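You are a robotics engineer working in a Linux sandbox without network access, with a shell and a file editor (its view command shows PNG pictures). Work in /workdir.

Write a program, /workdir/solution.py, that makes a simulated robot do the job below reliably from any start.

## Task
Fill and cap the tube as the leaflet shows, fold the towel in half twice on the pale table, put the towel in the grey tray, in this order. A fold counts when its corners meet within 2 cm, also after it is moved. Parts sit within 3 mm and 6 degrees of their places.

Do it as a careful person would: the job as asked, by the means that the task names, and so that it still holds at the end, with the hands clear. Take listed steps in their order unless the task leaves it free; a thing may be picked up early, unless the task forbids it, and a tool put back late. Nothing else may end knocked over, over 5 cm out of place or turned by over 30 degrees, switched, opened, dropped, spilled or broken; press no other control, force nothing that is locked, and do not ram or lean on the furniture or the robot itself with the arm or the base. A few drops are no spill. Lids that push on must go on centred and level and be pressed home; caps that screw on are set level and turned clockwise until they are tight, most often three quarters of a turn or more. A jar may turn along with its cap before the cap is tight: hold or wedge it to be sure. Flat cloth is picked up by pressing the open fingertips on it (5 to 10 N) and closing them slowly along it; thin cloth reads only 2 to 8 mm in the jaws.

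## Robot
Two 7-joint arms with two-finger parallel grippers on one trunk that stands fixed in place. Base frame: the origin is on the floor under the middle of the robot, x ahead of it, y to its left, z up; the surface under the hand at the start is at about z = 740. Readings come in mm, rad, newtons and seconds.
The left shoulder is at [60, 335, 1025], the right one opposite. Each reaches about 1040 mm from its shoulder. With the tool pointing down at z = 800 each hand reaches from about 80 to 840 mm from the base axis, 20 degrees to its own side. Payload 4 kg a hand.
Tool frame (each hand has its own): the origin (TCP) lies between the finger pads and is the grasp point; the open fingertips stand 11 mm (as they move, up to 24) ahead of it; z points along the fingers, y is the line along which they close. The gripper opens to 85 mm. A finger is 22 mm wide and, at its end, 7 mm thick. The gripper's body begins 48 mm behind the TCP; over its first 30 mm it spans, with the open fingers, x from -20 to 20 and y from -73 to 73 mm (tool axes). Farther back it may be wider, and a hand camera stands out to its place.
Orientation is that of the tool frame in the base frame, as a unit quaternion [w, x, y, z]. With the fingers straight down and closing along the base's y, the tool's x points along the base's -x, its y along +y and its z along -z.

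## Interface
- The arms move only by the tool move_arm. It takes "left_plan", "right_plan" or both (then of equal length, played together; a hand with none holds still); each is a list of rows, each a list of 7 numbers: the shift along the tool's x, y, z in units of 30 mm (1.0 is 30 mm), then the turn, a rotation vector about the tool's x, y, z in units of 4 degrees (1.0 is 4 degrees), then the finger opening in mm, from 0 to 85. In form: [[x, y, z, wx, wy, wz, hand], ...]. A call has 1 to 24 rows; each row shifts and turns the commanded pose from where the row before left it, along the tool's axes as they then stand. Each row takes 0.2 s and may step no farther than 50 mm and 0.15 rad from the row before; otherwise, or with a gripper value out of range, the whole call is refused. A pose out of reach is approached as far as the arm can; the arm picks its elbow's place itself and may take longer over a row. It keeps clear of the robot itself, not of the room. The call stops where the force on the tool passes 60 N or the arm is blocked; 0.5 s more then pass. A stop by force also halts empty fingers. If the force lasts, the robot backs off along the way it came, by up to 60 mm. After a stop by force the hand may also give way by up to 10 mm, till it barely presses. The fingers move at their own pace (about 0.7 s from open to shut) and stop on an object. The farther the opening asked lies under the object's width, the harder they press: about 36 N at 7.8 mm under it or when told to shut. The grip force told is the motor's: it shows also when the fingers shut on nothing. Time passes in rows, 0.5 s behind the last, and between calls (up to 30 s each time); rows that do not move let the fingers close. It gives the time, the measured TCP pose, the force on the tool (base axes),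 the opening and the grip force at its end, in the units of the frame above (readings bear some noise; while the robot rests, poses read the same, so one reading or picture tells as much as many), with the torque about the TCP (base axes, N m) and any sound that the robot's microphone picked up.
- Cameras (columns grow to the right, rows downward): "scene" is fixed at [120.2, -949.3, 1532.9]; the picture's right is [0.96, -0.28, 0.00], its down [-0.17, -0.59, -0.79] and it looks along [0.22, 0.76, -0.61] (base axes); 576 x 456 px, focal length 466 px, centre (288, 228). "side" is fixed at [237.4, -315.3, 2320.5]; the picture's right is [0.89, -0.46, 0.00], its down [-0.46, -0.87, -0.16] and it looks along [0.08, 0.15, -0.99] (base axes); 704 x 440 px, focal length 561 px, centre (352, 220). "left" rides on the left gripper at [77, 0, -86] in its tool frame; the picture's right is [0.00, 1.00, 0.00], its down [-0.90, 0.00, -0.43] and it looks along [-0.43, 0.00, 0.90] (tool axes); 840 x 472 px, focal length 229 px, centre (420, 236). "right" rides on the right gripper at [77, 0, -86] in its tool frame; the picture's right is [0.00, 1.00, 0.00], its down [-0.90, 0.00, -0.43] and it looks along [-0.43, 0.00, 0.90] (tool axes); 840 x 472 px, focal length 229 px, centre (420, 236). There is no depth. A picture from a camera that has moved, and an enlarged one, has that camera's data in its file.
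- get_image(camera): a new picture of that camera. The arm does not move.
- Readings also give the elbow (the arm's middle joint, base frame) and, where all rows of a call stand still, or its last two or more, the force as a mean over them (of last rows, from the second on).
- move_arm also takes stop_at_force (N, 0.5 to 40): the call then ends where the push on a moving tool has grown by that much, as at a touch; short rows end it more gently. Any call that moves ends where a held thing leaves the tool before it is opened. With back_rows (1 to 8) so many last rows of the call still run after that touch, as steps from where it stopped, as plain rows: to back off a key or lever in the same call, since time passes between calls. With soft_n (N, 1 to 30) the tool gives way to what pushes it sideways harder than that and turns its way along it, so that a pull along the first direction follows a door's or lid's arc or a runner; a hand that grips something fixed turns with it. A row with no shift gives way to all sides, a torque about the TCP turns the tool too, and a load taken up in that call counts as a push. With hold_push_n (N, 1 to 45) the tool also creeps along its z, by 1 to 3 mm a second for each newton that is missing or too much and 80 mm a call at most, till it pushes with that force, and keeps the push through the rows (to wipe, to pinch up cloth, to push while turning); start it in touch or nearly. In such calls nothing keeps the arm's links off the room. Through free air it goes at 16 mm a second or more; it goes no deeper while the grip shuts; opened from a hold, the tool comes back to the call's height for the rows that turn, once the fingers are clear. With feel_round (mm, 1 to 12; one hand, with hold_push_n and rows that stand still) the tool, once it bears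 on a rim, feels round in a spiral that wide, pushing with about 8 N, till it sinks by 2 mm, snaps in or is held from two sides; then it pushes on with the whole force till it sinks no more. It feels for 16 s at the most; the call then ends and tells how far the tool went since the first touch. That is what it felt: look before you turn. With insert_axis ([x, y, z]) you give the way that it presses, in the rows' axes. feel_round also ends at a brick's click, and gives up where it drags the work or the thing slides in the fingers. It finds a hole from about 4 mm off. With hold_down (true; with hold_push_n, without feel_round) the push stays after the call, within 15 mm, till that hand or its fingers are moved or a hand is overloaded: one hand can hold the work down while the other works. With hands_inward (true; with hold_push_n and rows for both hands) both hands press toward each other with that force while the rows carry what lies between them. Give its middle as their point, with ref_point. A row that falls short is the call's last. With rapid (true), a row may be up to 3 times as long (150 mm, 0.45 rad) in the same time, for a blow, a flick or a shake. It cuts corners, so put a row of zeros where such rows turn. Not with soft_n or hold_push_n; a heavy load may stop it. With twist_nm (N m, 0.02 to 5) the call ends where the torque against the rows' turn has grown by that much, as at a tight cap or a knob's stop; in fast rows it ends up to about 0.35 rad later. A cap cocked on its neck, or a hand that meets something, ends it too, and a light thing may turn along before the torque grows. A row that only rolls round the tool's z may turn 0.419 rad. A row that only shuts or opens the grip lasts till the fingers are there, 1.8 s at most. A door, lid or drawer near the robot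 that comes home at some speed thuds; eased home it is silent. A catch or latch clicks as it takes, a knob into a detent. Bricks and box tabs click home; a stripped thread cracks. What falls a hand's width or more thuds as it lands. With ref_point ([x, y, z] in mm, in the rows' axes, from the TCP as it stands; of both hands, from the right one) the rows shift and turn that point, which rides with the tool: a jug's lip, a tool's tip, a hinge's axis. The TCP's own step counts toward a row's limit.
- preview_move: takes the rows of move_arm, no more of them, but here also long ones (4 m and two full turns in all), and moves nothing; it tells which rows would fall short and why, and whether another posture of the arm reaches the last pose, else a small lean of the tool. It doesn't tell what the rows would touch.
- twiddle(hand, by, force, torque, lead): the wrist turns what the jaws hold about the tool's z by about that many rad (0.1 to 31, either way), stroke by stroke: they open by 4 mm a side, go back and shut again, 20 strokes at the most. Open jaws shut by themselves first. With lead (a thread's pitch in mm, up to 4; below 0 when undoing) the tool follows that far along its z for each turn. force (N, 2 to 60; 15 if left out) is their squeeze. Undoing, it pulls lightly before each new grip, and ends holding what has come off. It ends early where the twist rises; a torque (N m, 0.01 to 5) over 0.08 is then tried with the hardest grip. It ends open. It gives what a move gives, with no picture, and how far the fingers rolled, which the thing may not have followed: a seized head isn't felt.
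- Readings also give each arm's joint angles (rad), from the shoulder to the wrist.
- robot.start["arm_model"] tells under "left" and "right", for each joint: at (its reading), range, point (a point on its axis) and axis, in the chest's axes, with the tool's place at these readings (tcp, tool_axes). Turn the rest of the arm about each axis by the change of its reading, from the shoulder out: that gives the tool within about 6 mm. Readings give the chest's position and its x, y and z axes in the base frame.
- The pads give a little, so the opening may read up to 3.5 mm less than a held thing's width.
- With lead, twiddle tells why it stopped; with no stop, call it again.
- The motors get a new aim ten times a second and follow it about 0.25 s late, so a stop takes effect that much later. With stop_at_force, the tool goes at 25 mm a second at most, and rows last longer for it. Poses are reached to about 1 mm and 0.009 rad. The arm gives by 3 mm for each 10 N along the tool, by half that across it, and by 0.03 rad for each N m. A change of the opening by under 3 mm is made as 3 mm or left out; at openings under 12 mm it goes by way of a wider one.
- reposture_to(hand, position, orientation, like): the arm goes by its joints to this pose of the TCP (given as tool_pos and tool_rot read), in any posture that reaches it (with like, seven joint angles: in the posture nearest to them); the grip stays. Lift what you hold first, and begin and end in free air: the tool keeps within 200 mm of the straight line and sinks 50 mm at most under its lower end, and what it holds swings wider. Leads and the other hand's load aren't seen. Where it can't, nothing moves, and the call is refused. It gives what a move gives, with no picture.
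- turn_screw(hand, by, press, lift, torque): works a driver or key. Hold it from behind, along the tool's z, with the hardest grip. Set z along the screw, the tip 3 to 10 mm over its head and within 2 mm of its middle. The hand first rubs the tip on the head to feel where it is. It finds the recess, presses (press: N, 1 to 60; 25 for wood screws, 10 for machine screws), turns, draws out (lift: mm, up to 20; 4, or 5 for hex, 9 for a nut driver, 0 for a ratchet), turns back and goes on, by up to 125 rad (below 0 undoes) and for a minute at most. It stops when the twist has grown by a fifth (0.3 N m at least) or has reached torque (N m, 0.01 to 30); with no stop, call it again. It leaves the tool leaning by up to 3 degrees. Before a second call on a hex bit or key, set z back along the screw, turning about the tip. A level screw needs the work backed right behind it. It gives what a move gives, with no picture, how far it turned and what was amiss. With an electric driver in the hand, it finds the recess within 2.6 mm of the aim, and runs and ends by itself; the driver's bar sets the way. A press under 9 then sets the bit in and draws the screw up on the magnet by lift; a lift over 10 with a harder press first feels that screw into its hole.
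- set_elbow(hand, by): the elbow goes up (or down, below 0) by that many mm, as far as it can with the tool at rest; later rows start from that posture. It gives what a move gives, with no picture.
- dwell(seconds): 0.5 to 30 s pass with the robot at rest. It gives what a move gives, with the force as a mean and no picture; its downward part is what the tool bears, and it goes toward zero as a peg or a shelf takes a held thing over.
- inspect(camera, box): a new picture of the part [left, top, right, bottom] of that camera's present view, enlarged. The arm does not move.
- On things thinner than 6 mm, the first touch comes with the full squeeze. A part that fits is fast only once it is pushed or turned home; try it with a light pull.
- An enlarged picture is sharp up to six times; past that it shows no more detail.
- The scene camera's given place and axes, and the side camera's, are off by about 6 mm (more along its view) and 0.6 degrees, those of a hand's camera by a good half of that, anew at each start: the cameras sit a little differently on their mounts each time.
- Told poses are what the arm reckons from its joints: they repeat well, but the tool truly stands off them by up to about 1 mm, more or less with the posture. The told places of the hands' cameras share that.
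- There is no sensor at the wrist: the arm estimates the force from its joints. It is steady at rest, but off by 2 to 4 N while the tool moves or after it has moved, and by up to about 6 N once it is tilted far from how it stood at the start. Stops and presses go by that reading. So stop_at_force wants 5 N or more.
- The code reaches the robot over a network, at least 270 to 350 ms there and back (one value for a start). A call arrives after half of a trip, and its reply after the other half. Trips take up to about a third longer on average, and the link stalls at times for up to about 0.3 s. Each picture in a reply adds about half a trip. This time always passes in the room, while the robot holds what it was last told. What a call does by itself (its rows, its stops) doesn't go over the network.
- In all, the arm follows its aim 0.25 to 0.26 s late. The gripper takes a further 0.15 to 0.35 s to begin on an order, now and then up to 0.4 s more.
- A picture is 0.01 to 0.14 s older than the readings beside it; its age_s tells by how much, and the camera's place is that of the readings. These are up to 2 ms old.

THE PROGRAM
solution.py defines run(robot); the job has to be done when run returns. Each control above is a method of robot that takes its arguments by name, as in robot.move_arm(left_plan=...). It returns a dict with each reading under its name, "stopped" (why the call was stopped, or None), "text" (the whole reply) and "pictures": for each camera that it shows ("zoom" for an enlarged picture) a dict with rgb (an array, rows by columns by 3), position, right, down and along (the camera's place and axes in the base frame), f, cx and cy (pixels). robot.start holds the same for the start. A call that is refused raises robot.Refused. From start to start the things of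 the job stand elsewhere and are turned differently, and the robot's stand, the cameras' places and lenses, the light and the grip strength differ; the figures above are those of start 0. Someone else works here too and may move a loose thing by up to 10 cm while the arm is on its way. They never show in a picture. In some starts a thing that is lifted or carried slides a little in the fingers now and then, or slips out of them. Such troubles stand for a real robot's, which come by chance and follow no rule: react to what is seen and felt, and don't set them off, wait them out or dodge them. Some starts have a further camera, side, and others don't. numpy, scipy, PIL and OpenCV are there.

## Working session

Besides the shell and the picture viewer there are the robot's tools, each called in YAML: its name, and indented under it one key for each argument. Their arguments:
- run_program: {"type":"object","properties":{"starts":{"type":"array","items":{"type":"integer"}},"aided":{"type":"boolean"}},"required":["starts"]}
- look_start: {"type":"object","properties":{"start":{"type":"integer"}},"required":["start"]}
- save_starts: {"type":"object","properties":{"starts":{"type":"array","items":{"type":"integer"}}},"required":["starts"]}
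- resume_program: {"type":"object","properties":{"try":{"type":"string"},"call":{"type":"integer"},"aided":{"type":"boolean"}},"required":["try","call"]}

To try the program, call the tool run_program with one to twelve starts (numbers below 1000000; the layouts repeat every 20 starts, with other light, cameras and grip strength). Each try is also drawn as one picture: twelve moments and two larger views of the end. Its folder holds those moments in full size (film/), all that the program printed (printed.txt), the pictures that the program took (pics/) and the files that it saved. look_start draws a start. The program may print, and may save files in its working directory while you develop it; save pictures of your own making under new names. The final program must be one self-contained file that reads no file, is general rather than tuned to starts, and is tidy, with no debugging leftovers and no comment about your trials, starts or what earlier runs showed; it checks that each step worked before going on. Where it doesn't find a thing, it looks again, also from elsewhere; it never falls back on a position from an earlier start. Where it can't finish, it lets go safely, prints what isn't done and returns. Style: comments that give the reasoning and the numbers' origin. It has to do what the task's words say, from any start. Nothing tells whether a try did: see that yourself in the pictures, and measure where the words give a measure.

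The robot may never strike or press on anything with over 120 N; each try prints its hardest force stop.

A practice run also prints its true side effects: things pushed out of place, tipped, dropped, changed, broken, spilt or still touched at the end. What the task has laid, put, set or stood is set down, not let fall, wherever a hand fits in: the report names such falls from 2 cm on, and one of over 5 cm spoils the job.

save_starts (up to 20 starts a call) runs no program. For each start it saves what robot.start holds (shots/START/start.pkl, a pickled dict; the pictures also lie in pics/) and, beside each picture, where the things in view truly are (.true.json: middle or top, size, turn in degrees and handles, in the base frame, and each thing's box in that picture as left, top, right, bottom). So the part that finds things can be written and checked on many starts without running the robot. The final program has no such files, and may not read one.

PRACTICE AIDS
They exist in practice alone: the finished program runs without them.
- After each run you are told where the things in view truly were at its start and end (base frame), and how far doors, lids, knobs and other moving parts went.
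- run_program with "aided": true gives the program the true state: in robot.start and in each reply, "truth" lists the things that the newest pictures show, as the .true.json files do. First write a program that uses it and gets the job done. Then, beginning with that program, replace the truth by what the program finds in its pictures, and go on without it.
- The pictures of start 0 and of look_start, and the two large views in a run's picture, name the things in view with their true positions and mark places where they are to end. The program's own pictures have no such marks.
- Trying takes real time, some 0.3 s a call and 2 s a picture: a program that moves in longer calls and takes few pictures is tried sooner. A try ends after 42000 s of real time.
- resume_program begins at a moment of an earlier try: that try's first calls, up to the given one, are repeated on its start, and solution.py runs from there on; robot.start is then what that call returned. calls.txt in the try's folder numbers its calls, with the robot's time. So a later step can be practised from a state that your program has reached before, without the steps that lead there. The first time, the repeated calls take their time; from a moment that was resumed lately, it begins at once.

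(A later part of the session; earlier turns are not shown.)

View /workdir/view/scene_0.png

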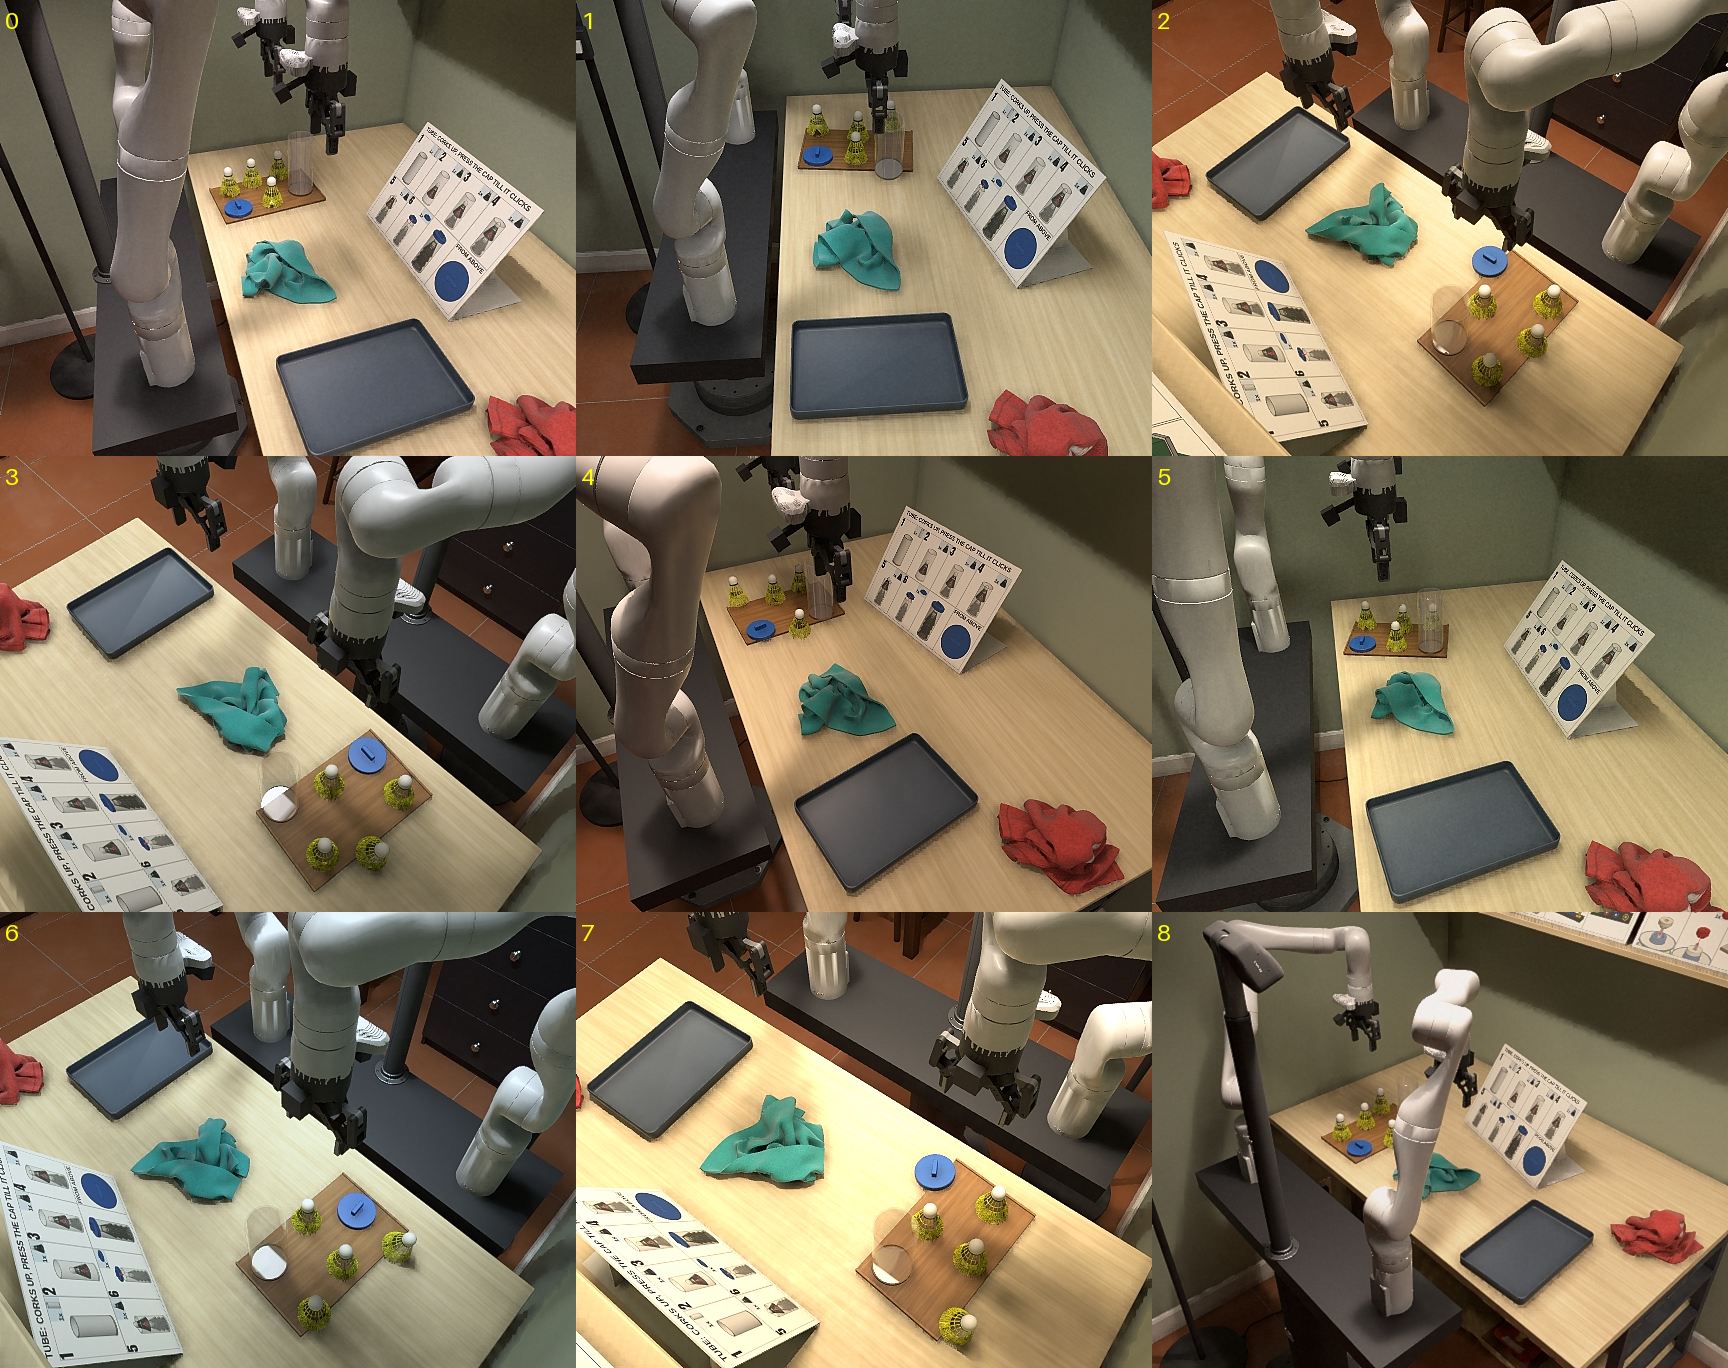

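View /workdir/view/scene_9.png

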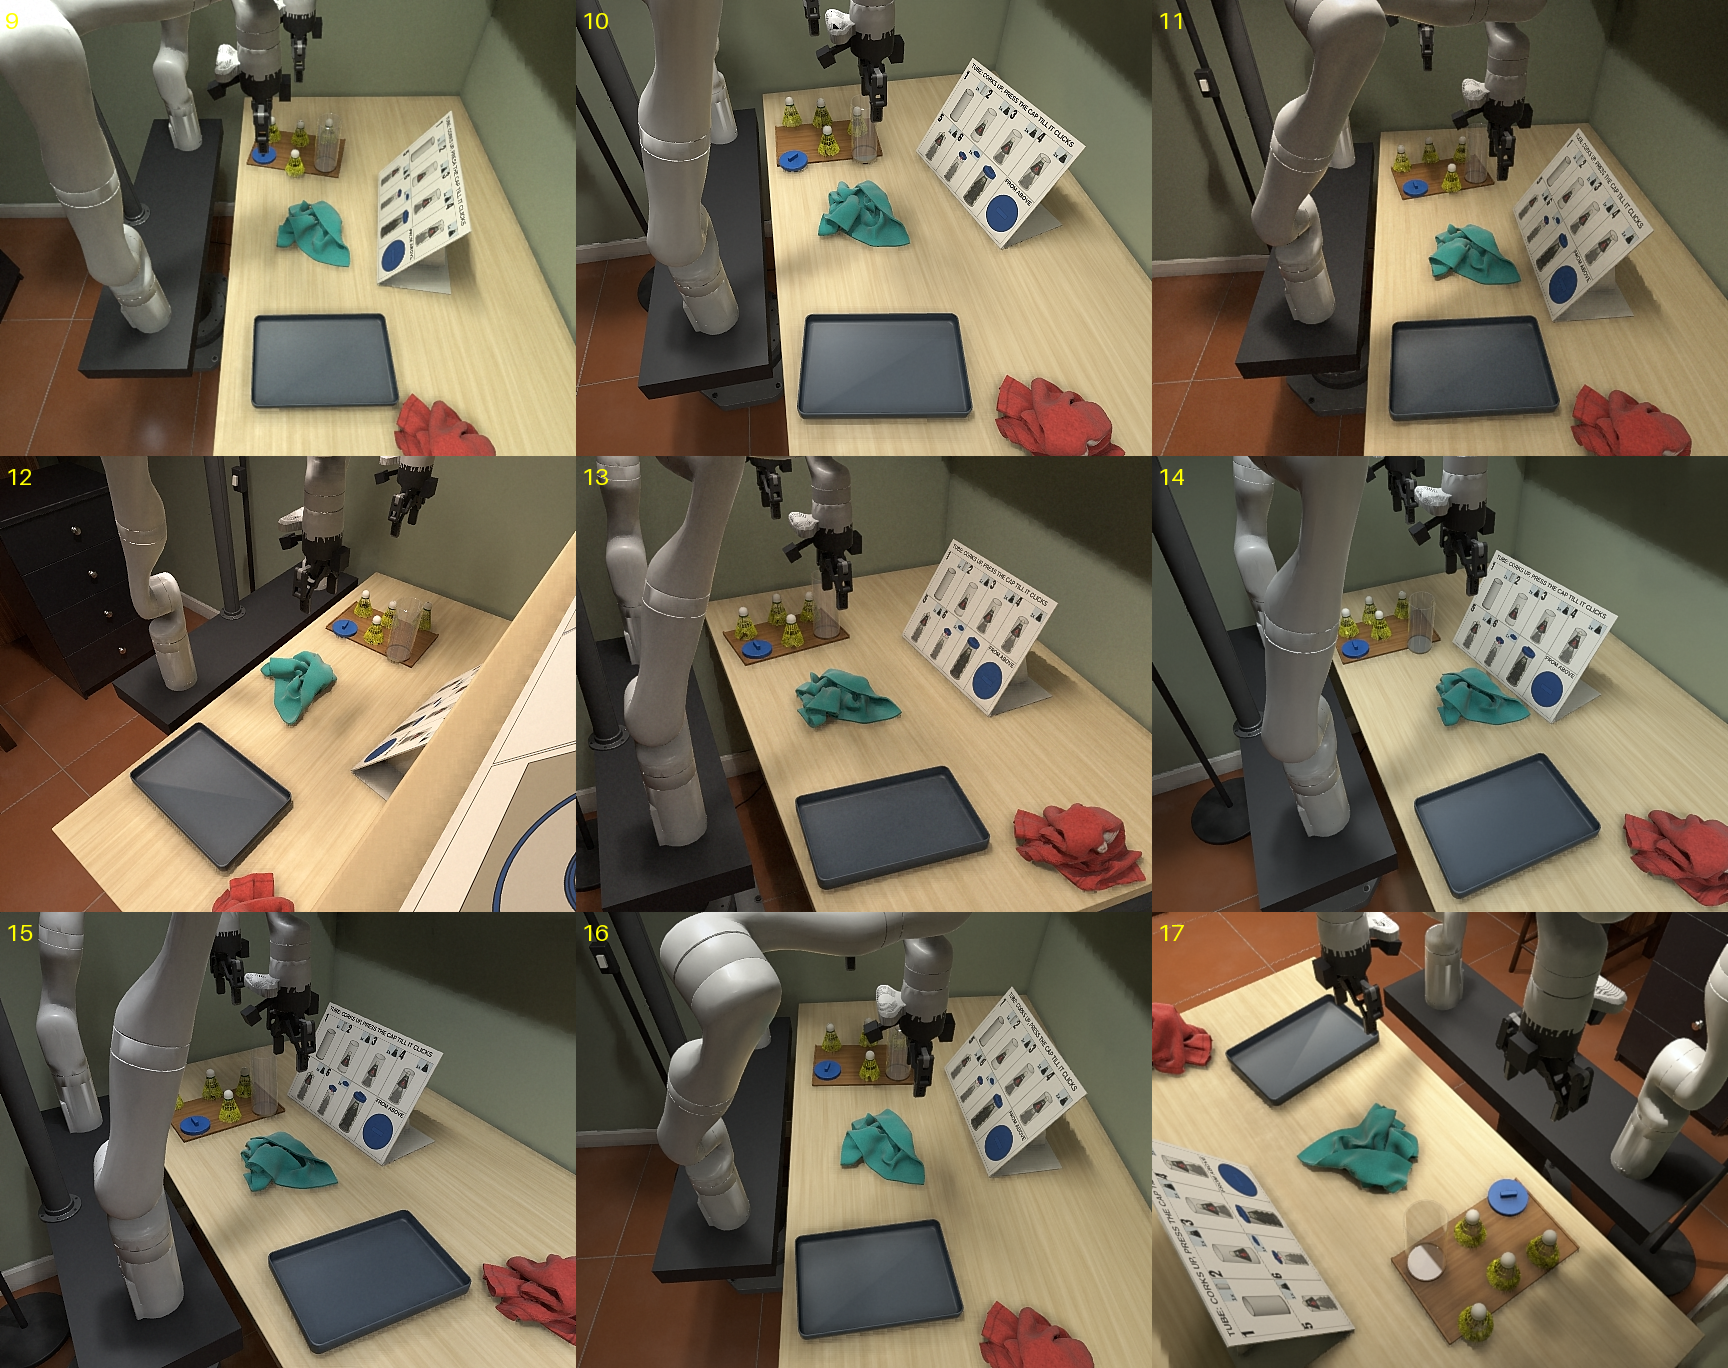

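```bash
cd /workdir; python3 -c "
import json,glob,pickle
for i in range(20):
    th={}
    for f in glob.glob(f'shots/{i}/pics/*.true.json'):
        for t in json.load(open(f))['things']:
            key=(t['name'],tuple(t.get('centre',t.get('top'))))
            th[key]=t
    s=pickle.load(open(f'shots/{i}/start.pkl','rb'))
    print('==',i,s['left_tool_pos'],s['right_tool_pos'],s['chest position'],list(s['pictures']))
    for k,t in sorted(th.items()):
        print('  ',t['name'],*[(kk[:4],vv) for kk,vv in t.items() if kk not in('name','box','corners','tilt','foot_top_z')])
" | sed "s/[(),']//g; s/\.0//g"
```

```text
== 0 [422.5 182.3 1111.5] [421.5 -183.9 1120] [-0 0 1024.9] [scene right left side]
   clear tube cent [503 201 837] size [75 75 179] yaw -99
   grey tray top [419 -487 744] size [200 310] yaw 91
   pale table top [615 -125 740] size [1330 830] yaw -90
   practice shuttle cent [294 255 790] size [63 60 85] yaw 95
   practice shuttle cent [372 285 790] size [63 60 85] yaw -165
   practice shuttle cent [403 163 790] size [63 60 85] yaw 95
   practice shuttle cent [462 306 790] size [63 60 85] yaw -138
   pull cap cent [299 153 761] size [82 82 27] yaw 95
   shuttle board cent [398 213 746] size [190 310 12] yaw -85
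   towel cent [338 -124 761] top_ 800 own_ [[247 -118 743] [323 -68 743] [306 -39 774] [440 -260 754]] lies 0.25
   tube leaflet cent [743 -179 873] size [420 193 265] yaw -89
== 1 [363.4 97.8 1155.5] [407.3 -213.7 1124.6] [-0 0.2 1024.7] [scene right left side]
   clear tube cent [470 105 835] size [75 75 179] yaw -22
   grey tray top [384 -503 744] size [200 310] yaw 90
   pale table top [615 -125 740] size [1330 830] yaw -90
   practice shuttle cent [287 327 790] size [63 60 85] yaw -119
   practice shuttle cent [388 180 790] size [63 60 85] yaw 83
   practice shuttle cent [401 281 790] size [63 60 85] yaw 83
   practice shuttle cent [497 331 787] size [63 60 85] yaw -146
   pull cap cent [285 192 761] size [82 82 27] yaw 83
   shuttle board cent [394 230 746] size [190 310 12] yaw -97
   towel cent [370 -163 762] top_ 802 own_ [[273 -147 744] [350 -103 744] [354 -79 764] [448 -313 751]] lies 0.27
== 2 [429 165.7 1106.5] [405 -217.7 1088.2] [0 0.1 1024.9] [scene right left side]
   clear tube cent [493 159 837] size [75 75 179] yaw -95
   grey tray top [400 -482 744] size [200 310] yaw 91
   grey tray cent [400 -482 755] size [210 320 30] yaw -89
   pale table top [615 -125 740] size [1330 830] yaw -90
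   practice shuttle cent [299 277 790] size [63 60 85] yaw 85
   practice shuttle cent [390 167 790] size [63 60 85] yaw 85
   practice shuttle cent [392 299 790] size [63 60 85] yaw 143
   practice shuttle cent [498 261 790] size [63 60 85] yaw 85
   pull cap cent [293 115 759] size [82 82 27] yaw -92
   shuttle board cent [394 217 746] size [190 310 12] yaw -95
   towel cent [391 -144 762] top_ 810 own_ [[302 -143 743] [372 -91 744] [358 -55 769] [507 -269 758]] lies 0.26
== 3 [431.3 158.7 1128] [402.4 -222.2 1148.1] [0.2 0.1 1024.9] [scene right left side]
   clear tube cent [545 127 837] size [75 75 179] yaw -50
   grey tray top [427 -510 744] size [200 310] yaw 88
   pale table top [665 -125 740] size [1330 830] yaw -90
   practice shuttle cent [357 282 790] size [63 60 85] yaw 83
   practice shuttle cent [443 168 790] size [63 60 85] yaw 83
   practice shuttle cent [486 328 787] size [63 60 85] yaw -88
   practice shuttle cent [556 256 790] size [63 60 85] yaw 83
   pull cap cent [340 181 761] size [82 82 27] yaw 83
   shuttle board cent [450 217 746] size [190 310 12] yaw -97
   towel cent [452 -79 762] top_ 805 own_ [[365 -63 743] [446 -25 744] [437 15 770] [530 -229 764]] lies 0.26
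== 4 [430.5 161.4 1088.4] [393.2 -238 1134.5] [-0.1 0.1 1024.8] [scene right left side]
   clear tube cent [510 173 837] size [75 75 179] yaw -162
   grey tray top [403 -485 744] size [200 310] yaw 100
   pale table top [615 -125 740] size [1330 830] yaw -90
   practice shuttle cent [295 333 787] size [63 60 85] yaw 179
   practice shuttle cent [404 297 790] size [63 60 85] yaw 107
   practice shuttle cent [425 112 787] size [63 60 85] yaw -83
   practice shuttle cent [497 322 790] size [63 60 85] yaw -8
   pull cap cent [321 158 761] size [82 82 27] yaw -168
   shuttle board cent [416 229 746] size [190 310 12] yaw -86
   towel cent [412 -179 761] top_ 807 own_ [[317 -177 743] [386 -122 743] [408 -80 747] [518 -307 750]] lies 0.29
== 5 [405.4 216.5 1154.9] [360.4 -110.3 1144] [-0 -0 1024.8] [scene right left side]
   clear tube cent [523 196 837] size [75 75 179] yaw -106
   grey tray top [440 -438 744] size [200 310] yaw 97
   pale table top [665 -75 740] size [1330 830] yaw -90
   practice shuttle cent [350 375 790] size [63 60 85] yaw -2
   practice shuttle cent [423 225 790] size [63 60 85] yaw 74
   practice shuttle cent [462 328 790] size [63 60 85] yaw -123
   practice shuttle cent [556 314 790] size [63 60 85] yaw 68
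   pull cap cent [323 253 761] size [82 82 27] yaw 74
   shuttle board cent [437 273 746] size [190 310 12] yaw -106
   towel cent [419 -36 762] top_ 810 own_ [[333 -16 743] [412 19 744] [398 51 772] [492 -188 754]] lies 0.26
== 6 [430.6 161.8 1139] [420.1 -188 1068] [-0 -0.1 1024.8] [scene right left side]
   clear tube cent [522 144 837] size [75 75 179] yaw -93
   grey tray top [380 -477 744] size [200 310] yaw 91
   grey tray cent [380 -477 755] size [210 320 30] yaw -89
   pale table top [615 -125 740] size [1330 830] yaw -90
   practice shuttle cent [317 314 788] size [63 60 85] yaw 152
   practice shuttle cent [404 134 790] size [63 60 85] yaw 173
   practice shuttle cent [423 250 790] size [63 60 85] yaw 87
   practice shuttle cent [532 276 790] size [63 60 85] yaw 66
   pull cap cent [315 195 761] size [82 82 27] yaw 5
   shuttle board cent [421 198 746] size [190 310 12] yaw -93
   towel cent [463 -125 760] top_ 795 own_ [[371 -124 743] [436 -69 744] [433 -36 748] [591 -231 748]] lies 0.27
   tube leaflet cent [780 -74 873] size [420 193 265] yaw -107
== 7 [396.1 233.9 1124.2] [416.1 -195.5 1120.1] [-0.2 -0.1 1025] [scene right left side]
   clear tube cent [546 216 837] size [75 75 179] yaw -94
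   grey tray top [473 -445 744] size [200 310] yaw 91
   pale table top [665 -75 740] size [1330 830] yaw -90
   practice shuttle cent [338 304 790] size [63 60 85] yaw 64
   practice shuttle cent [443 224 790] size [63 60 85] yaw 86
   practice shuttle cent [450 326 790] size [63 60 85] yaw 86
   practice shuttle cent [567 379 787] size [63 60 85] yaw -90
   pull cap cent [340 172 760] size [82 82 27] yaw 28
   shuttle board cent [446 274 746] size [190 310 12] yaw -94
   towel cent [477 -116 760] top_ 802 own_ [[382 -133 743] [436 -62 743] [434 -35 759] [619 -211 752]] lies 0.27
== 8 [454.8 296.8 1067.5] [442.7 -124.7 1071.7] [-0.1 -0.2 1024.7] [scene right left side]
   clear tube cent [563 223 837] size [75 75 179] yaw -89
   grey tray top [424 -439 744] size [200 310] yaw 94
   pale table top [665 -75 740] size [1330 830] yaw -90
   practice shuttle cent [357 321 790] size [63 60 85] yaw 91
   practice shuttle cent [457 323 790] size [63 60 85] yaw 91
   practice shuttle cent [464 182 790] size [63 60 85] yaw 164
   practice shuttle cent [556 364 790] size [63 60 85] yaw 9
   pull cap cent [355 219 761] size [82 82 27] yaw 91
   shuttle board cent [458 271 746] size [190 310 12] yaw -89
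   towel cent [429 -22 761] top_ 797 own_ [[334 -24 743] [400 33 744] [399 66 747] [550 -137 758]] lies 0.27
   tube leaflet cent [774 -102 873] size [420 193 265] yaw -103
== 9 [428.9 164.6 1119] [351.5 -134 1155.5] [-0.1 0.1 1025] [scene right left side]
   clear tube cent [529 203 837] size [75 75 179] yaw -103
   grey tray top [475 -448 744] size [200 310] yaw 90
   pale table top [665 -75 740] size [1330 830] yaw -90
   practice shuttle cent [352 347 790] size [63 60 85] yaw 77
   practice shuttle cent [428 180 790] size [63 60 85] yaw 64
   practice shuttle cent [450 325 790] size [63 60 85] yaw 77
   practice shuttle cent [547 334 790] size [63 60 85] yaw -145
   pull cap cent [326 248 761] size [82 82 27] yaw 77
   shuttle board cent [438 274 746] size [190 310 12] yaw -103
   towel cent [472 -60 761] top_ 804 own_ [[376 -45 743] [455 -1 743] [454 26 757] [566 -194 747]] lies 0.27
== 10 [351.7 134.2 1154.1] [429.1 -165.1 1123.7] [0.1 -0 1024.8] [scene right left side]
   clear tube cent [473 146 837] size [75 75 179] yaw -113
   grey tray top [387 -510 744] size [200 310] yaw 80
   pale table top [615 -125 740] size [1330 830] yaw -90
   practice shuttle cent [278 357 787] size [63 60 85] yaw 65
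   practice shuttle cent [372 329 790] size [63 60 85] yaw 47
   practice shuttle cent [373 187 790] size [63 60 85] yaw 88
   practice shuttle cent [474 265 790] size [63 60 85] yaw 39
   pull cap cent [266 150 761] size [82 82 27] yaw -140
   shuttle board cent [375 237 746] size [190 310 12] yaw -92
   towel cent [412 -82 761] top_ 803 own_ [[319 -77 743] [394 -23 743] [404 4 743] [520 -211 748]] lies 0.27
== 11 [358.2 115.8 1156.1] [480 -254.8 1068.2] [0.1 0 1024.7] [scene right left side]
   clear tube cent [514 175 837] size [75 75 179] yaw -79
   grey tray top [398 -515 744] size [200 310] yaw 88
   grey tray cent [398 -515 755] size [210 320 30] yaw -92
   pale table top [615 -125 740] size [1330 830] yaw -90
   practice shuttle cent [273 261 790] size [63 60 85] yaw 64
   practice shuttle cent [371 309 788] size [63 60 85] yaw 31
   practice shuttle cent [429 130 790] size [63 60 85] yaw -94
   practice shuttle cent [485 302 790] size [63 60 85] yaw 1
   pull cap cent [313 125 761] size [82 82 27] yaw 101
   shuttle board cent [403 203 746] size [190 310 12] yaw -79
   towel cent [435 -179 761] top_ 795 own_ [[340 -178 743] [409 -121 744] [402 -96 759] [559 -293 748]] lies 0.27
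   tube leaflet cent [698 -207 873] size [420 193 265] yaw -90
== 12 [423.6 179.4 1116.7] [422.4 -181.3 1090] [0 -0.1 1024.9] [scene right left side]
   clear tube cent [497 153 837] size [75 75 179] yaw -76
   grey tray top [390 -526 744] size [200 310] yaw 88
   pale table top [615 -125 740] size [1330 830] yaw -90
   practice shuttle cent [300 273 790] size [63 60 85] yaw 90
   practice shuttle cent [400 274 790] size [63 60 85] yaw 90
   practice shuttle cent [401 172 790] size [63 60 85] yaw 90
   practice shuttle cent [488 336 787] size [63 60 85] yaw -53
   pull cap cent [304 153 761] size [82 82 27] yaw 102
   shuttle board cent [400 222 746] size [190 310 12] yaw -90
   towel cent [332 -116 761] top_ 803 own_ [[241 -95 743] [325 -60 744] [322 -26 777] [414 -272 755]] lies 0.27
   tube leaflet cent [731 -89 873] size [420 193 265] yaw -98
== 13 [404 219.1 1140] [435.2 -148.4 1078] [0.2 0 1025] [scene right left side]
   clear tube cent [543 262 837] size [75 75 179] yaw -83
   grey tray top [424 -471 744] size [200 310] yaw 86
   pale table top [665 -75 740] size [1330 830] yaw -90
   practice shuttle cent [328 338 790] size [63 60 85] yaw 97
   practice shuttle cent [435 385 790] size [63 60 85] yaw -38
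   practice shuttle cent [440 249 790] size [63 60 85] yaw 97
   practice shuttle cent [527 363 790] size [63 60 85] yaw 97
   pull cap cent [337 237 761] size [82 82 27] yaw 97
   shuttle board cent [434 299 746] size [190 310 12] yaw -83
   towel cent [461 -49 761] top_ 797 own_ [[365 -53 743] [430 7 743] [431 33 746] [588 -160 752]] lies 0.27
== 14 [430.6 161.2 1142.2] [410.1 -207.9 1146.5] [0.1 -0 1025] [scene right left side]
   clear tube cent [449 117 835] size [75 75 179] yaw 77
   grey tray top [387 -486 744] size [200 310] yaw 90
   pale table top [615 -125 740] size [1330 830] yaw -90
   practice shuttle cent [269 289 790] size [63 60 85] yaw 89
   practice shuttle cent [356 329 790] size [63 60 85] yaw 60
   practice shuttle cent [359 235 790] size [63 60 85] yaw -160
   practice shuttle cent [465 318 790] size [63 60 85] yaw -156
   pull cap cent [264 187 761] size [82 82 27] yaw 89
   shuttle board cent [368 235 746] size [190 310 12] yaw -91
   towel cent [480 -132 762] top_ 803 own_ [[391 -133 743] [465 -79 743] [443 -48 774] [597 -256 751]] lies 0.25
   tube leaflet cent [684 -75 873] size [420 193 265] yaw -79
== 15 [437.6 141.6 1095.7] [426.4 -170.9 1061.1] [-0.1 -0.1 1024.8] [scene right left side]
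   clear tube cent [523 136 837] size [75 75 179] yaw -134
   grey tray top [411 -484 744] size [200 310] yaw 83
   grey tray cent [411 -484 755] size [210 320 30] yaw -97
   pale table top [615 -125 740] size [1330 830] yaw -90
   practice shuttle cent [301 292 790] size [63 60 85] yaw -48
   practice shuttle cent [420 150 790] size [63 60 85] yaw 90
   practice shuttle cent [426 293 790] size [63 60 85] yaw 4
   practice shuttle cent [519 253 790] size [63 60 85] yaw 90
   pull cap cent [316 149 761] size [82 82 27] yaw 90
   shuttle board cent [420 200 746] size [190 310 12] yaw -90
   towel cent [431 -96 762] top_ 804 own_ [[343 -96 743] [416 -44 743] [402 -17 779] [520 -237 747]] lies 0.26
   tube leaflet cent [734 -19 873] size [420 193 265] yaw -86
== 16 [367.3 83.6 1142.4] [472.4 -269 1084] [-0.1 -0.1 1024.8] [scene right left side]
   clear tube cent [504 127 837] size [75 75 179] yaw -93
   grey tray top [381 -509 744] size [200 310] yaw 94
   grey tray cent [381 -509 755] size [210 320 30] yaw -86
   pale table top [615 -125 740] size [1330 830] yaw -90
   practice shuttle cent [306 275 790] size [63 60 85] yaw 110
   practice shuttle cent [419 128 790] size [63 60 85] yaw -179
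   practice shuttle cent [427 295 787] size [63 60 85] yaw -74
   practice shuttle cent [522 268 790] size [63 60 85] yaw 29
   pull cap cent [292 149 761] size [82 82 27] yaw -106
   shuttle board cent [403 182 746] size [190 310 12] yaw -93
   towel cent [424 -147 761] top_ 802 own_ [[330 -134 743] [404 -87 743] [406 -62 760] [520 -284 745]] lies 0.27
   tube leaflet cent [763 -55 873] size [420 193 265] yaw -85
== 17 [377.6 261.5 1137.9] [450.7 -90.5 1070.3] [0.1 -0.1 1024.6] [scene right left side]
   clear tube cent [552 242 837] size [75 75 179] yaw -93
   grey tray top [451 -383 744] size [200 310] yaw 96
   grey tray cent [451 -383 755] size [210 320 30] yaw -84
   pale table top [665 -25 740] size [1330 830] yaw -90
   practice shuttle cent [365 363 790] size [63 60 85] yaw 137
   practice shuttle cent [448 247 790] size [63 60 85] yaw 87
   practice shuttle cent [453 349 790] size [63 60 85] yaw 87
   practice shuttle cent [552 385 790] size [63 60 85] yaw -152
   pull cap cent [339 235 761] size [82 82 27] yaw -32
   shuttle board cent [451 297 746] size [190 310 12] yaw -93
   towel cent [487 -25 762] top_ 799 own_ [[391 -44 743] [440 29 743] [443 53 753] [626 -115 750]] lies 0.27
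== 18 [416.3 195.2 1122.2] [428.4 -167.5 1096.7] [0 -0 1024.8] [scene right left side]
   clear tube cent [522 161 837] size [75 75 179] yaw -90
   grey tray top [401 -498 744] size [200 310] yaw 88
   pale table top [615 -125 740] size [1330 830] yaw -90
   practice shuttle cent [318 263 790] size [63 60 85] yaw 90
   practice shuttle cent [419 300 790] size [63 60 85] yaw 54
   practice shuttle cent [428 141 790] size [63 60 85] yaw -61
   practice shuttle cent [531 282 790] size [63 60 85] yaw -88
   pull cap cent [314 161 761] size [82 82 27] yaw 90
   shuttle board cent [418 211 746] size [190 310 12] yaw -90
   towel cent [389 -69 762] top_ 809 own_ [[306 -56 743] [373 -11 743] [371 20 767] [490 -209 751]] lies 0.26
   tube leaflet cent [725 -63 873] size [420 193 265] yaw -80
== 19 [411.9 204.7 1131.2] [348 -141.4 1162.5] [0.1 -0.2 1024.9] [scene right left side]
   clear tube cent [474 179 837] size [75 75 179] yaw -95
   grey tray top [392 -486 744] size [200 310] yaw 75
   pale table top [615 -125 740] size [1330 830] yaw -90
   practice shuttle cent [279 297 790] size [63 60 85] yaw 85
   practice shuttle cent [375 142 790] size [63 60 85] yaw 97
   practice shuttle cent [378 289 790] size [63 60 85] yaw 85
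   practice shuttle cent [502 339 788] size [63 60 85] yaw -151
   pull cap cent [267 195 761] size [82 82 27] yaw 85
   shuttle board cent [374 237 746] size [190 310 12] yaw -95
   towel cent [444 -107 761] top_ 810 own_ [[354 -103 743] [428 -50 743] [429 -19 756] [560 -228 745]] lies 0.27
```

View /workdir/view/right_0.png

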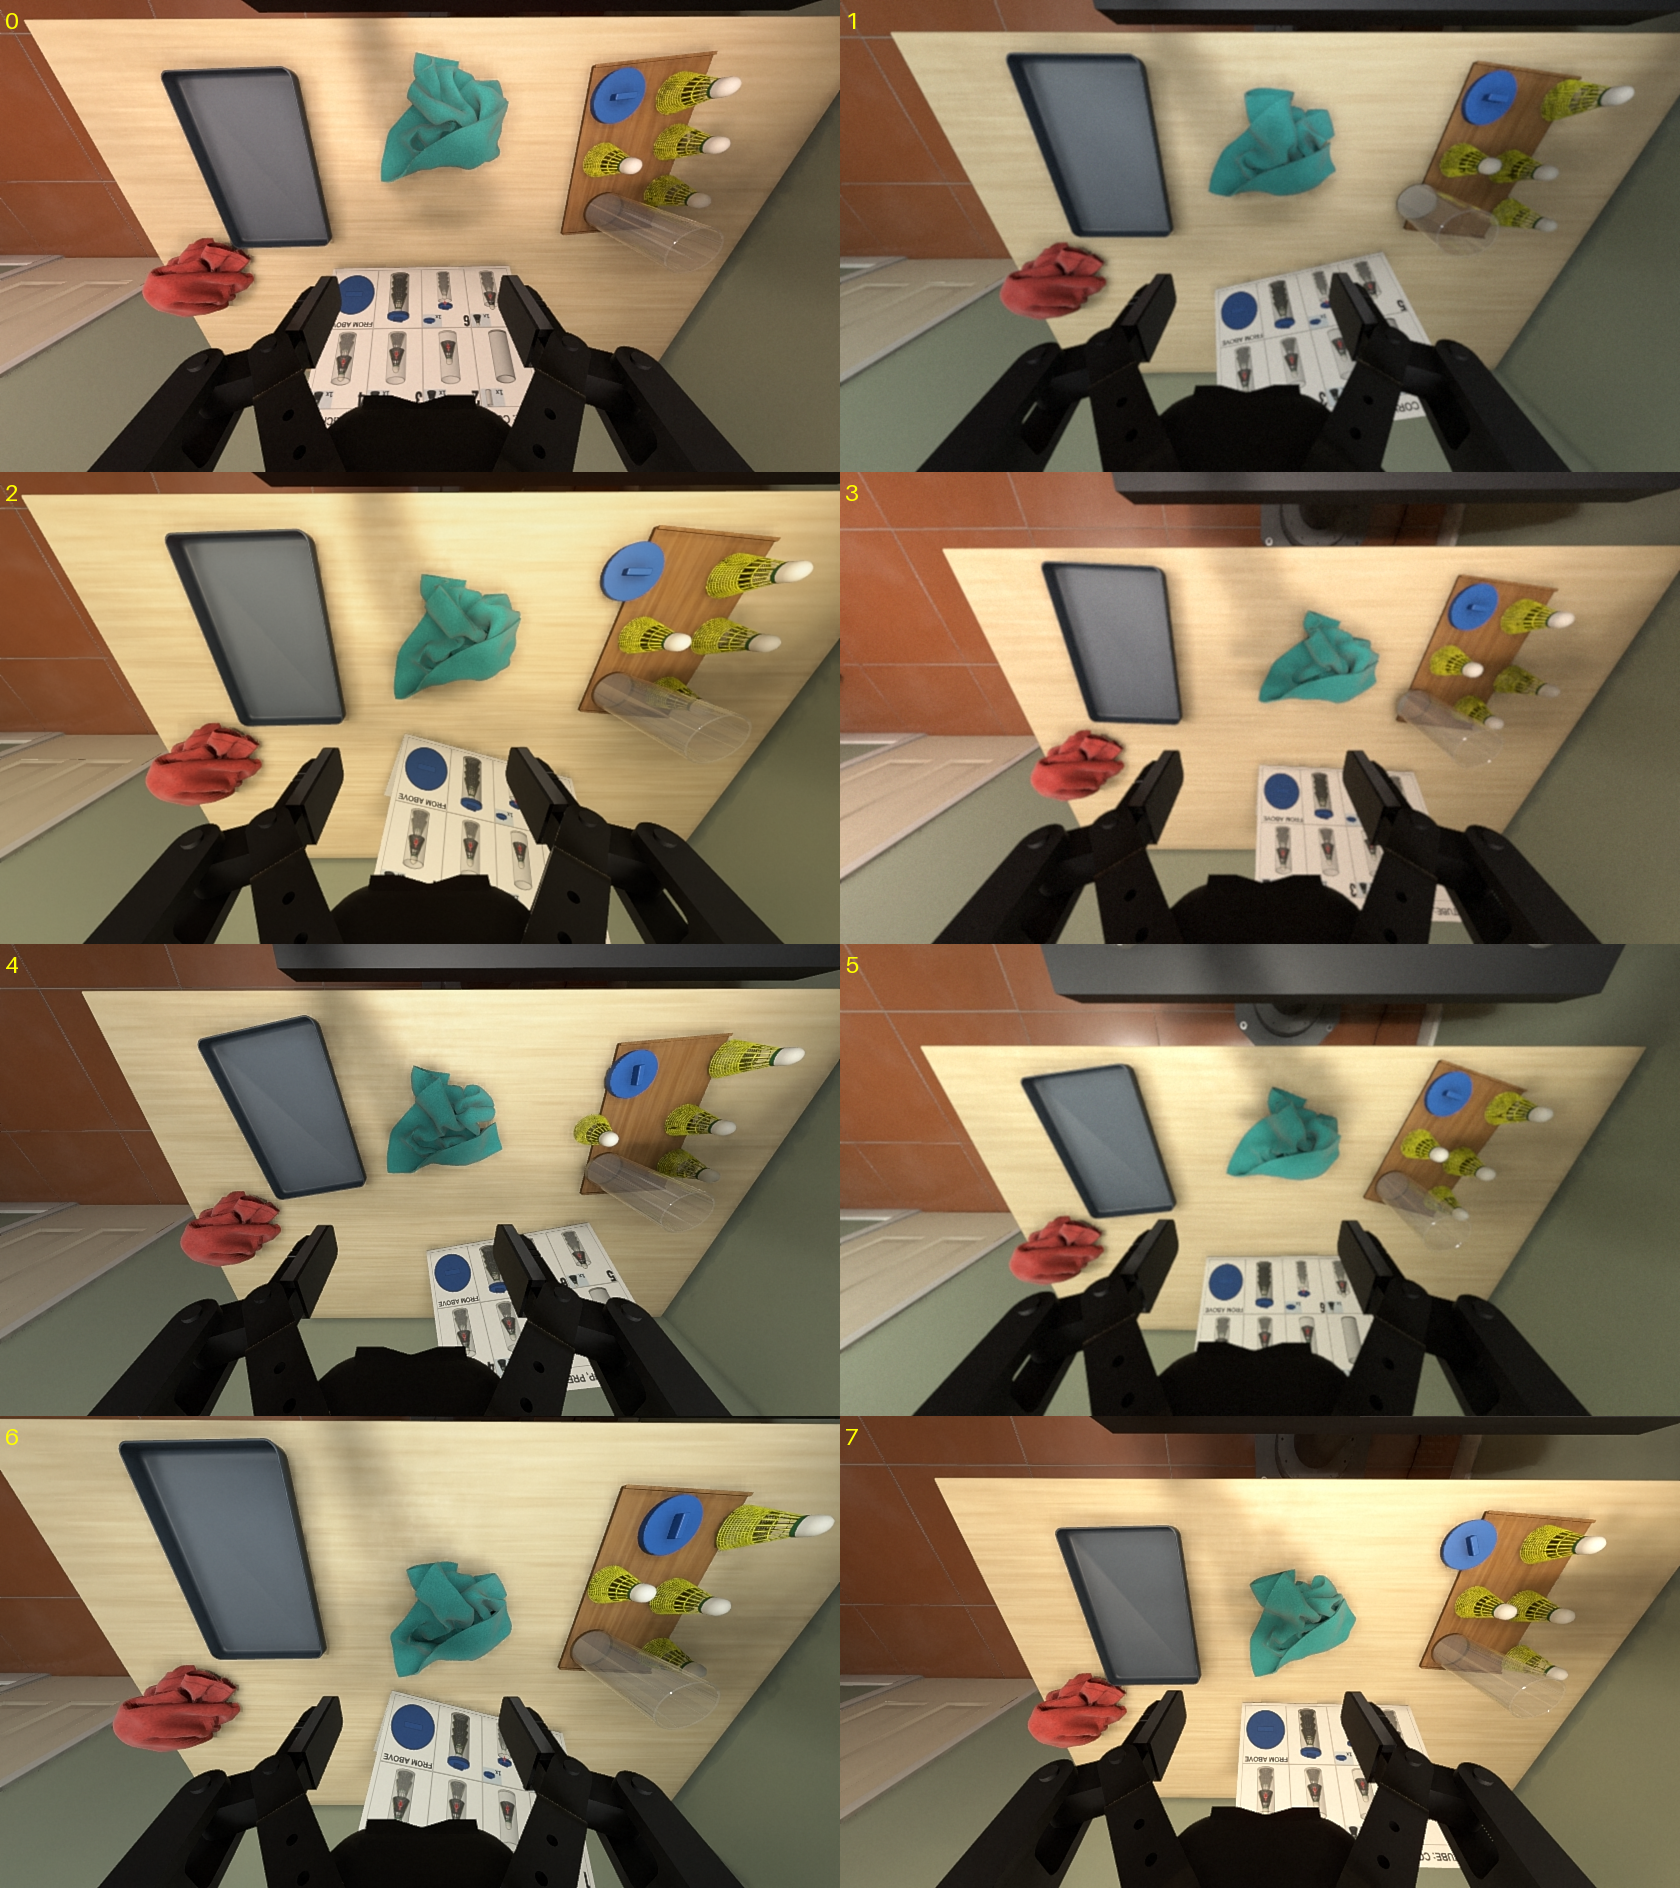

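```bash
cd /workdir; mkdir -p dev; cat > dev/base0.py <<'EOF'
import numpy as np, cv2, time, pickle
from scipy.spatial.transform import Rotation as Rot, Slerp
DOWN=np.array([[-1.,0,0],[0,1,0],[0,0,-1]])
def Rz(a): return Rot.from_euler('z',a,degrees=True).as_matrix()
def Ry(a): return Rot.from_euler('y',a,degrees=True).as_matrix()
def Rx(a): return Rot.from_euler('x',a,degrees=True).as_matrix()
def q2R(q): return Rot.from_quat([q[1],q[2],q[3],q[0]]).as_matrix()
def R2q(R):
    q=Rot.from_matrix(R).as_quat(); return [float(q[3]),float(q[0]),float(q[1]),float(q[2])]
class B:
    def __init__(s,robot):
        s.r=robot; s.last=robot.start
        s.g={h:85. for h in('left','right')}
    def pose(s,h): return np.array(s.last[h+'_tool_pos'],float),q2R(s.last[h+'_tool_rot'])
    def rows(s,p0,R0,p1,R1,g,n):
        rv=Rot.from_matrix(R0.T@R1).as_rotvec()/n
        out=[];R=R0
        for i in range(n):
            out.append([*map(float,R.T@(p1-p0)/n/30),*map(float,np.degrees(rv)/4),float(g)])
            R=R@Rot.from_rotvec(rv).as_matrix()
        return out
    def go(s,h,p,R=None,g=None,step=45,**kw):
        p0,R0=s.pose(h); p=np.array(p,float)
        if R is None:R=R0
        if g is not None:s.g[h]=g
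        n=int(max(1,np.ceil(np.linalg.norm(p-p0)/step),np.ceil(Rot.from_matrix(R0.T@R).magnitude()/0.14)))
        rows=s.rows(p0,R0,p,R,s.g[h],n)
        for k in range(0,n,24):
            s.last=s.r.move_arm(**{h+'_plan':rows[k:k+24]},**kw)
            if s.last['stopped']: print('stopped',s.last['stopped']); break
        return s.last
EOF
cat dev/base0.py - > solution.py <<'EOF'
def run(robot):
    b=B(robot)
    t0=time.time()
    r=b.go('right',[450,-179,1080],Ry(-25)@DOWN)
    print(r['text']); print(r.keys(), r['pictures'].keys(), time.time()-t0)
    r=robot.inspect(camera='right',box=[280,60,560,280]); print(r['text'], r.keys(), {k:(v if k!='rgb' else v.shape) for k,v in r['pictures']['zoom'].items()})
    r=robot.inspect(camera='scene',box=[360,115,555,325])
    r=robot.inspect(camera='scene',box=[200,120,340,230])
    r=b.go('left',[400,200,1000],DOWN)
    r=robot.get_image(camera='left'); print(r['text'], r.keys())
    r=robot.inspect(camera='left',box=[340,0,500,120])
    r=robot.inspect(camera='left',box=[340,120,540,400])
    r=b.go('right',[380,-124,960],DOWN)
    r=robot.inspect(camera='right',box=[270,0,570,280])
    print(robot.start.get('truth'))
    print(r.get('truth'))
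    print(time.time()-t0)
EOF
```

```text
(no output)
```

run_program:
  starts: [0]
  aided: true

```text
start 0: the program ran to its end; ended at 9 s after 10 calls; force stops 0; side effects: none; picture: runs/002_start0/film.png
truly, at the start (base frame, mm): clear tube middle [503.0, 201.0, 837.0], turned -99.0 degrees; practice shuttle middle [294.0, 255.0, 790.0], turned 95.0 degrees; practice shuttle middle [372.0, 285.0, 790.0], turned -165.0 degrees; practice shuttle middle [462.0, 306.0, 790.0], turned -138.0 degrees; practice shuttle middle [403.0, 163.0, 790.0], turned 95.0 degrees; pull cap middle [299.0, 153.0, 761.0], turned 95.0 degrees; towel middle [338.0, -124.0, 761.0], its own corners [[247.0, -118.0, 743.0], [323.0, -68.0, 743.0], [306.0, -39.0, 774.0], [440.0, -260.0, 754.0]], 25% lying open; pale table top [615.0, -125.0, 740.0], turned -90.0 degrees; grey tray top [419.0, -487.0, 744.0], turned 91.0 degrees; shuttle board middle [398.0, 213.0, 746.0], turned -85.0 degrees; tube leaflet middle [743.0, -179.0, 873.0], turned -89.0 degrees
truly, at the end (base frame, mm): clear tube middle [503.0, 201.0, 837.0], turned -99.0 degrees; practice shuttle middle [294.0, 255.0, 790.0], turned 95.0 degrees; practice shuttle middle [372.0, 285.0, 790.0], turned -165.0 degrees; practice shuttle middle [462.0, 306.0, 790.0], turned -138.0 degrees; practice shuttle middle [403.0, 163.0, 790.0], turned 95.0 degrees; pull cap middle [299.0, 153.0, 761.0], turned 95.0 degrees; towel middle [338.0, -124.0, 761.0], its own corners [[247.0, -118.0, 743.0], [323.0, -68.0, 743.0], [306.0, -39.0, 774.0], [440.0, -260.0, 754.0]], 25% lying open; pale table top [615.0, -125.0, 740.0], turned -90.0 degrees; grey tray top [419.0, -487.0, 744.0], turned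 91.0 degrees; shuttle board middle [398.0, 213.0, 746.0], turned -85.0 degrees; tube leaflet middle [743.0, -179.0, 873.0], turned -89.0 degrees; grey tray middle [419.0, -487.0, 755.0], turned -89.0 degrees
37.0, -187.0, 753.0], [440.0, -260.0, 754.0], [388.0, -33.0, 751.0]], 'top_z': 800.0, 'own_corners': [[247.0, -118.0, 743.0], [323.0, -68.0, 743.0], [306.0, -39.0, 774.0], [440.0, -260.0, 754.0]], 'lies_open': 0.25}, {'name': 'pale table', 'top': [615.0, -125.0, 740.0], 'size': [1330.0, 830.0], 'yaw': -90.0}, {'name': 'grey tray', 'top': [419.0, -487.0, 744.0], 'size': [200.0, 310.0], 'yaw': 91.0}, {'name': 'shuttle board', 'centre': [398.0, 213.0, 746.0], 'size': [190.0, 310.0, 12.0], 'yaw': -85.0, 'tilt': 0, 'foot_top_z': [740.0, 752.0]}, {'name': 'tube leaflet', 'centre': [743.0, -179.0, 873.0], 'size': [420.0, 193.0, 265.0], 'yaw': -89.0, 'tilt': 0, 'foot_top_z': [740.0, 1005.0]}]
[{'name': 'clear tube', 'centre': [503.0, 201.0, 837.0], 'size': [75.0, 75.0, 179.0], 'yaw': -99.0, 'tilt': 0, 'foot_top_z': [748.0, 927.0]}, {'name': 'practice shuttle', 'centre': [294.0, 255.0, 790.0], 'size': [63.0, 60.0, 85.0], 'yaw': 95.0, 'tilt': 0, 'foot_top_z': [748.0, 833.0]}, {'name': 'practice shuttle', 'centre': [372.0, 285.0, 790.0], 'size': [63.0, 60.0, 85.0], 'yaw': -165.0, 'tilt': 0, 'foot_top_z': [748.0, 833.0]}, {'name': 'practice shuttle', 'centre': [462.0, 306.0, 790.0], 'size': [63.0, 60.0, 85.0], 'yaw': -138.0, 'tilt': 0, 'foot_top_z': [748.0, 833.0]}, {'name': 'practice shuttle', 'centre': [403.0, 163.0, 790.0], 'size': [63.0, 60.0, 85.0], 'yaw': 95.0, 'tilt': 0, 'foot_top_z': [748.0, 833.0]}, {'name': 'pull cap', 'centre': [299.0, 153.0, 761.0], 'size': [82.0, 82.0, 27.0], 'yaw': 95.0, 'tilt': 0, 'foot_top_z': [748.0, 775.0]}, {'name': 'towel', 'centre': [338.0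, -124.0, 761.0], 'corners': [[274.0, -55.0, 752.0], [237.0, -187.0, 753.0], [440.0, -260.0, 754.0], [388.0, -33.0, 751.0]], 'top_z': 800.0, 'own_corners': [[247.0, -118.0, 743.0], [323.0, -68.0, 743.0], [306.0, -39.0, 774.0], [440.0, -260.0, 754.0]], 'lies_open': 0.25}, {'name': 'pale table', 'top': [615.0, -125.0, 740.0], 'size': [1330.0, 830.0], 'yaw': -90.0}, {'name': 'grey tray', 'top': [419.0, -487.0, 744.0], 'size': [200.0, 310.0], 'yaw': 91.0}, {'name': 'shuttle board', 'centre': [398.0, 213.0, 746.0], 'size': [190.0, 310.0, 12.0], 'yaw': -85.0, 'tilt': 0, 'foot_top_z': [740.0, 752.0]}, {'name': 'tube leaflet', 'centre': [743.0, -179.0, 873.0], 'size': [420.0, 193.0, 265.0], 'yaw': -89.0, 'tilt': 0, 'foot_top_z': [740.0, 1005.0]}, {'name': 'grey tray', 'centre': [419.0, -487.0, 755.0], 'size': [210.0, 320.0, 30.0], 'yaw': -89.0, 'tilt': 0, 'foot_top_z': [740.0, 770.0]}]
30.91092014312744
```

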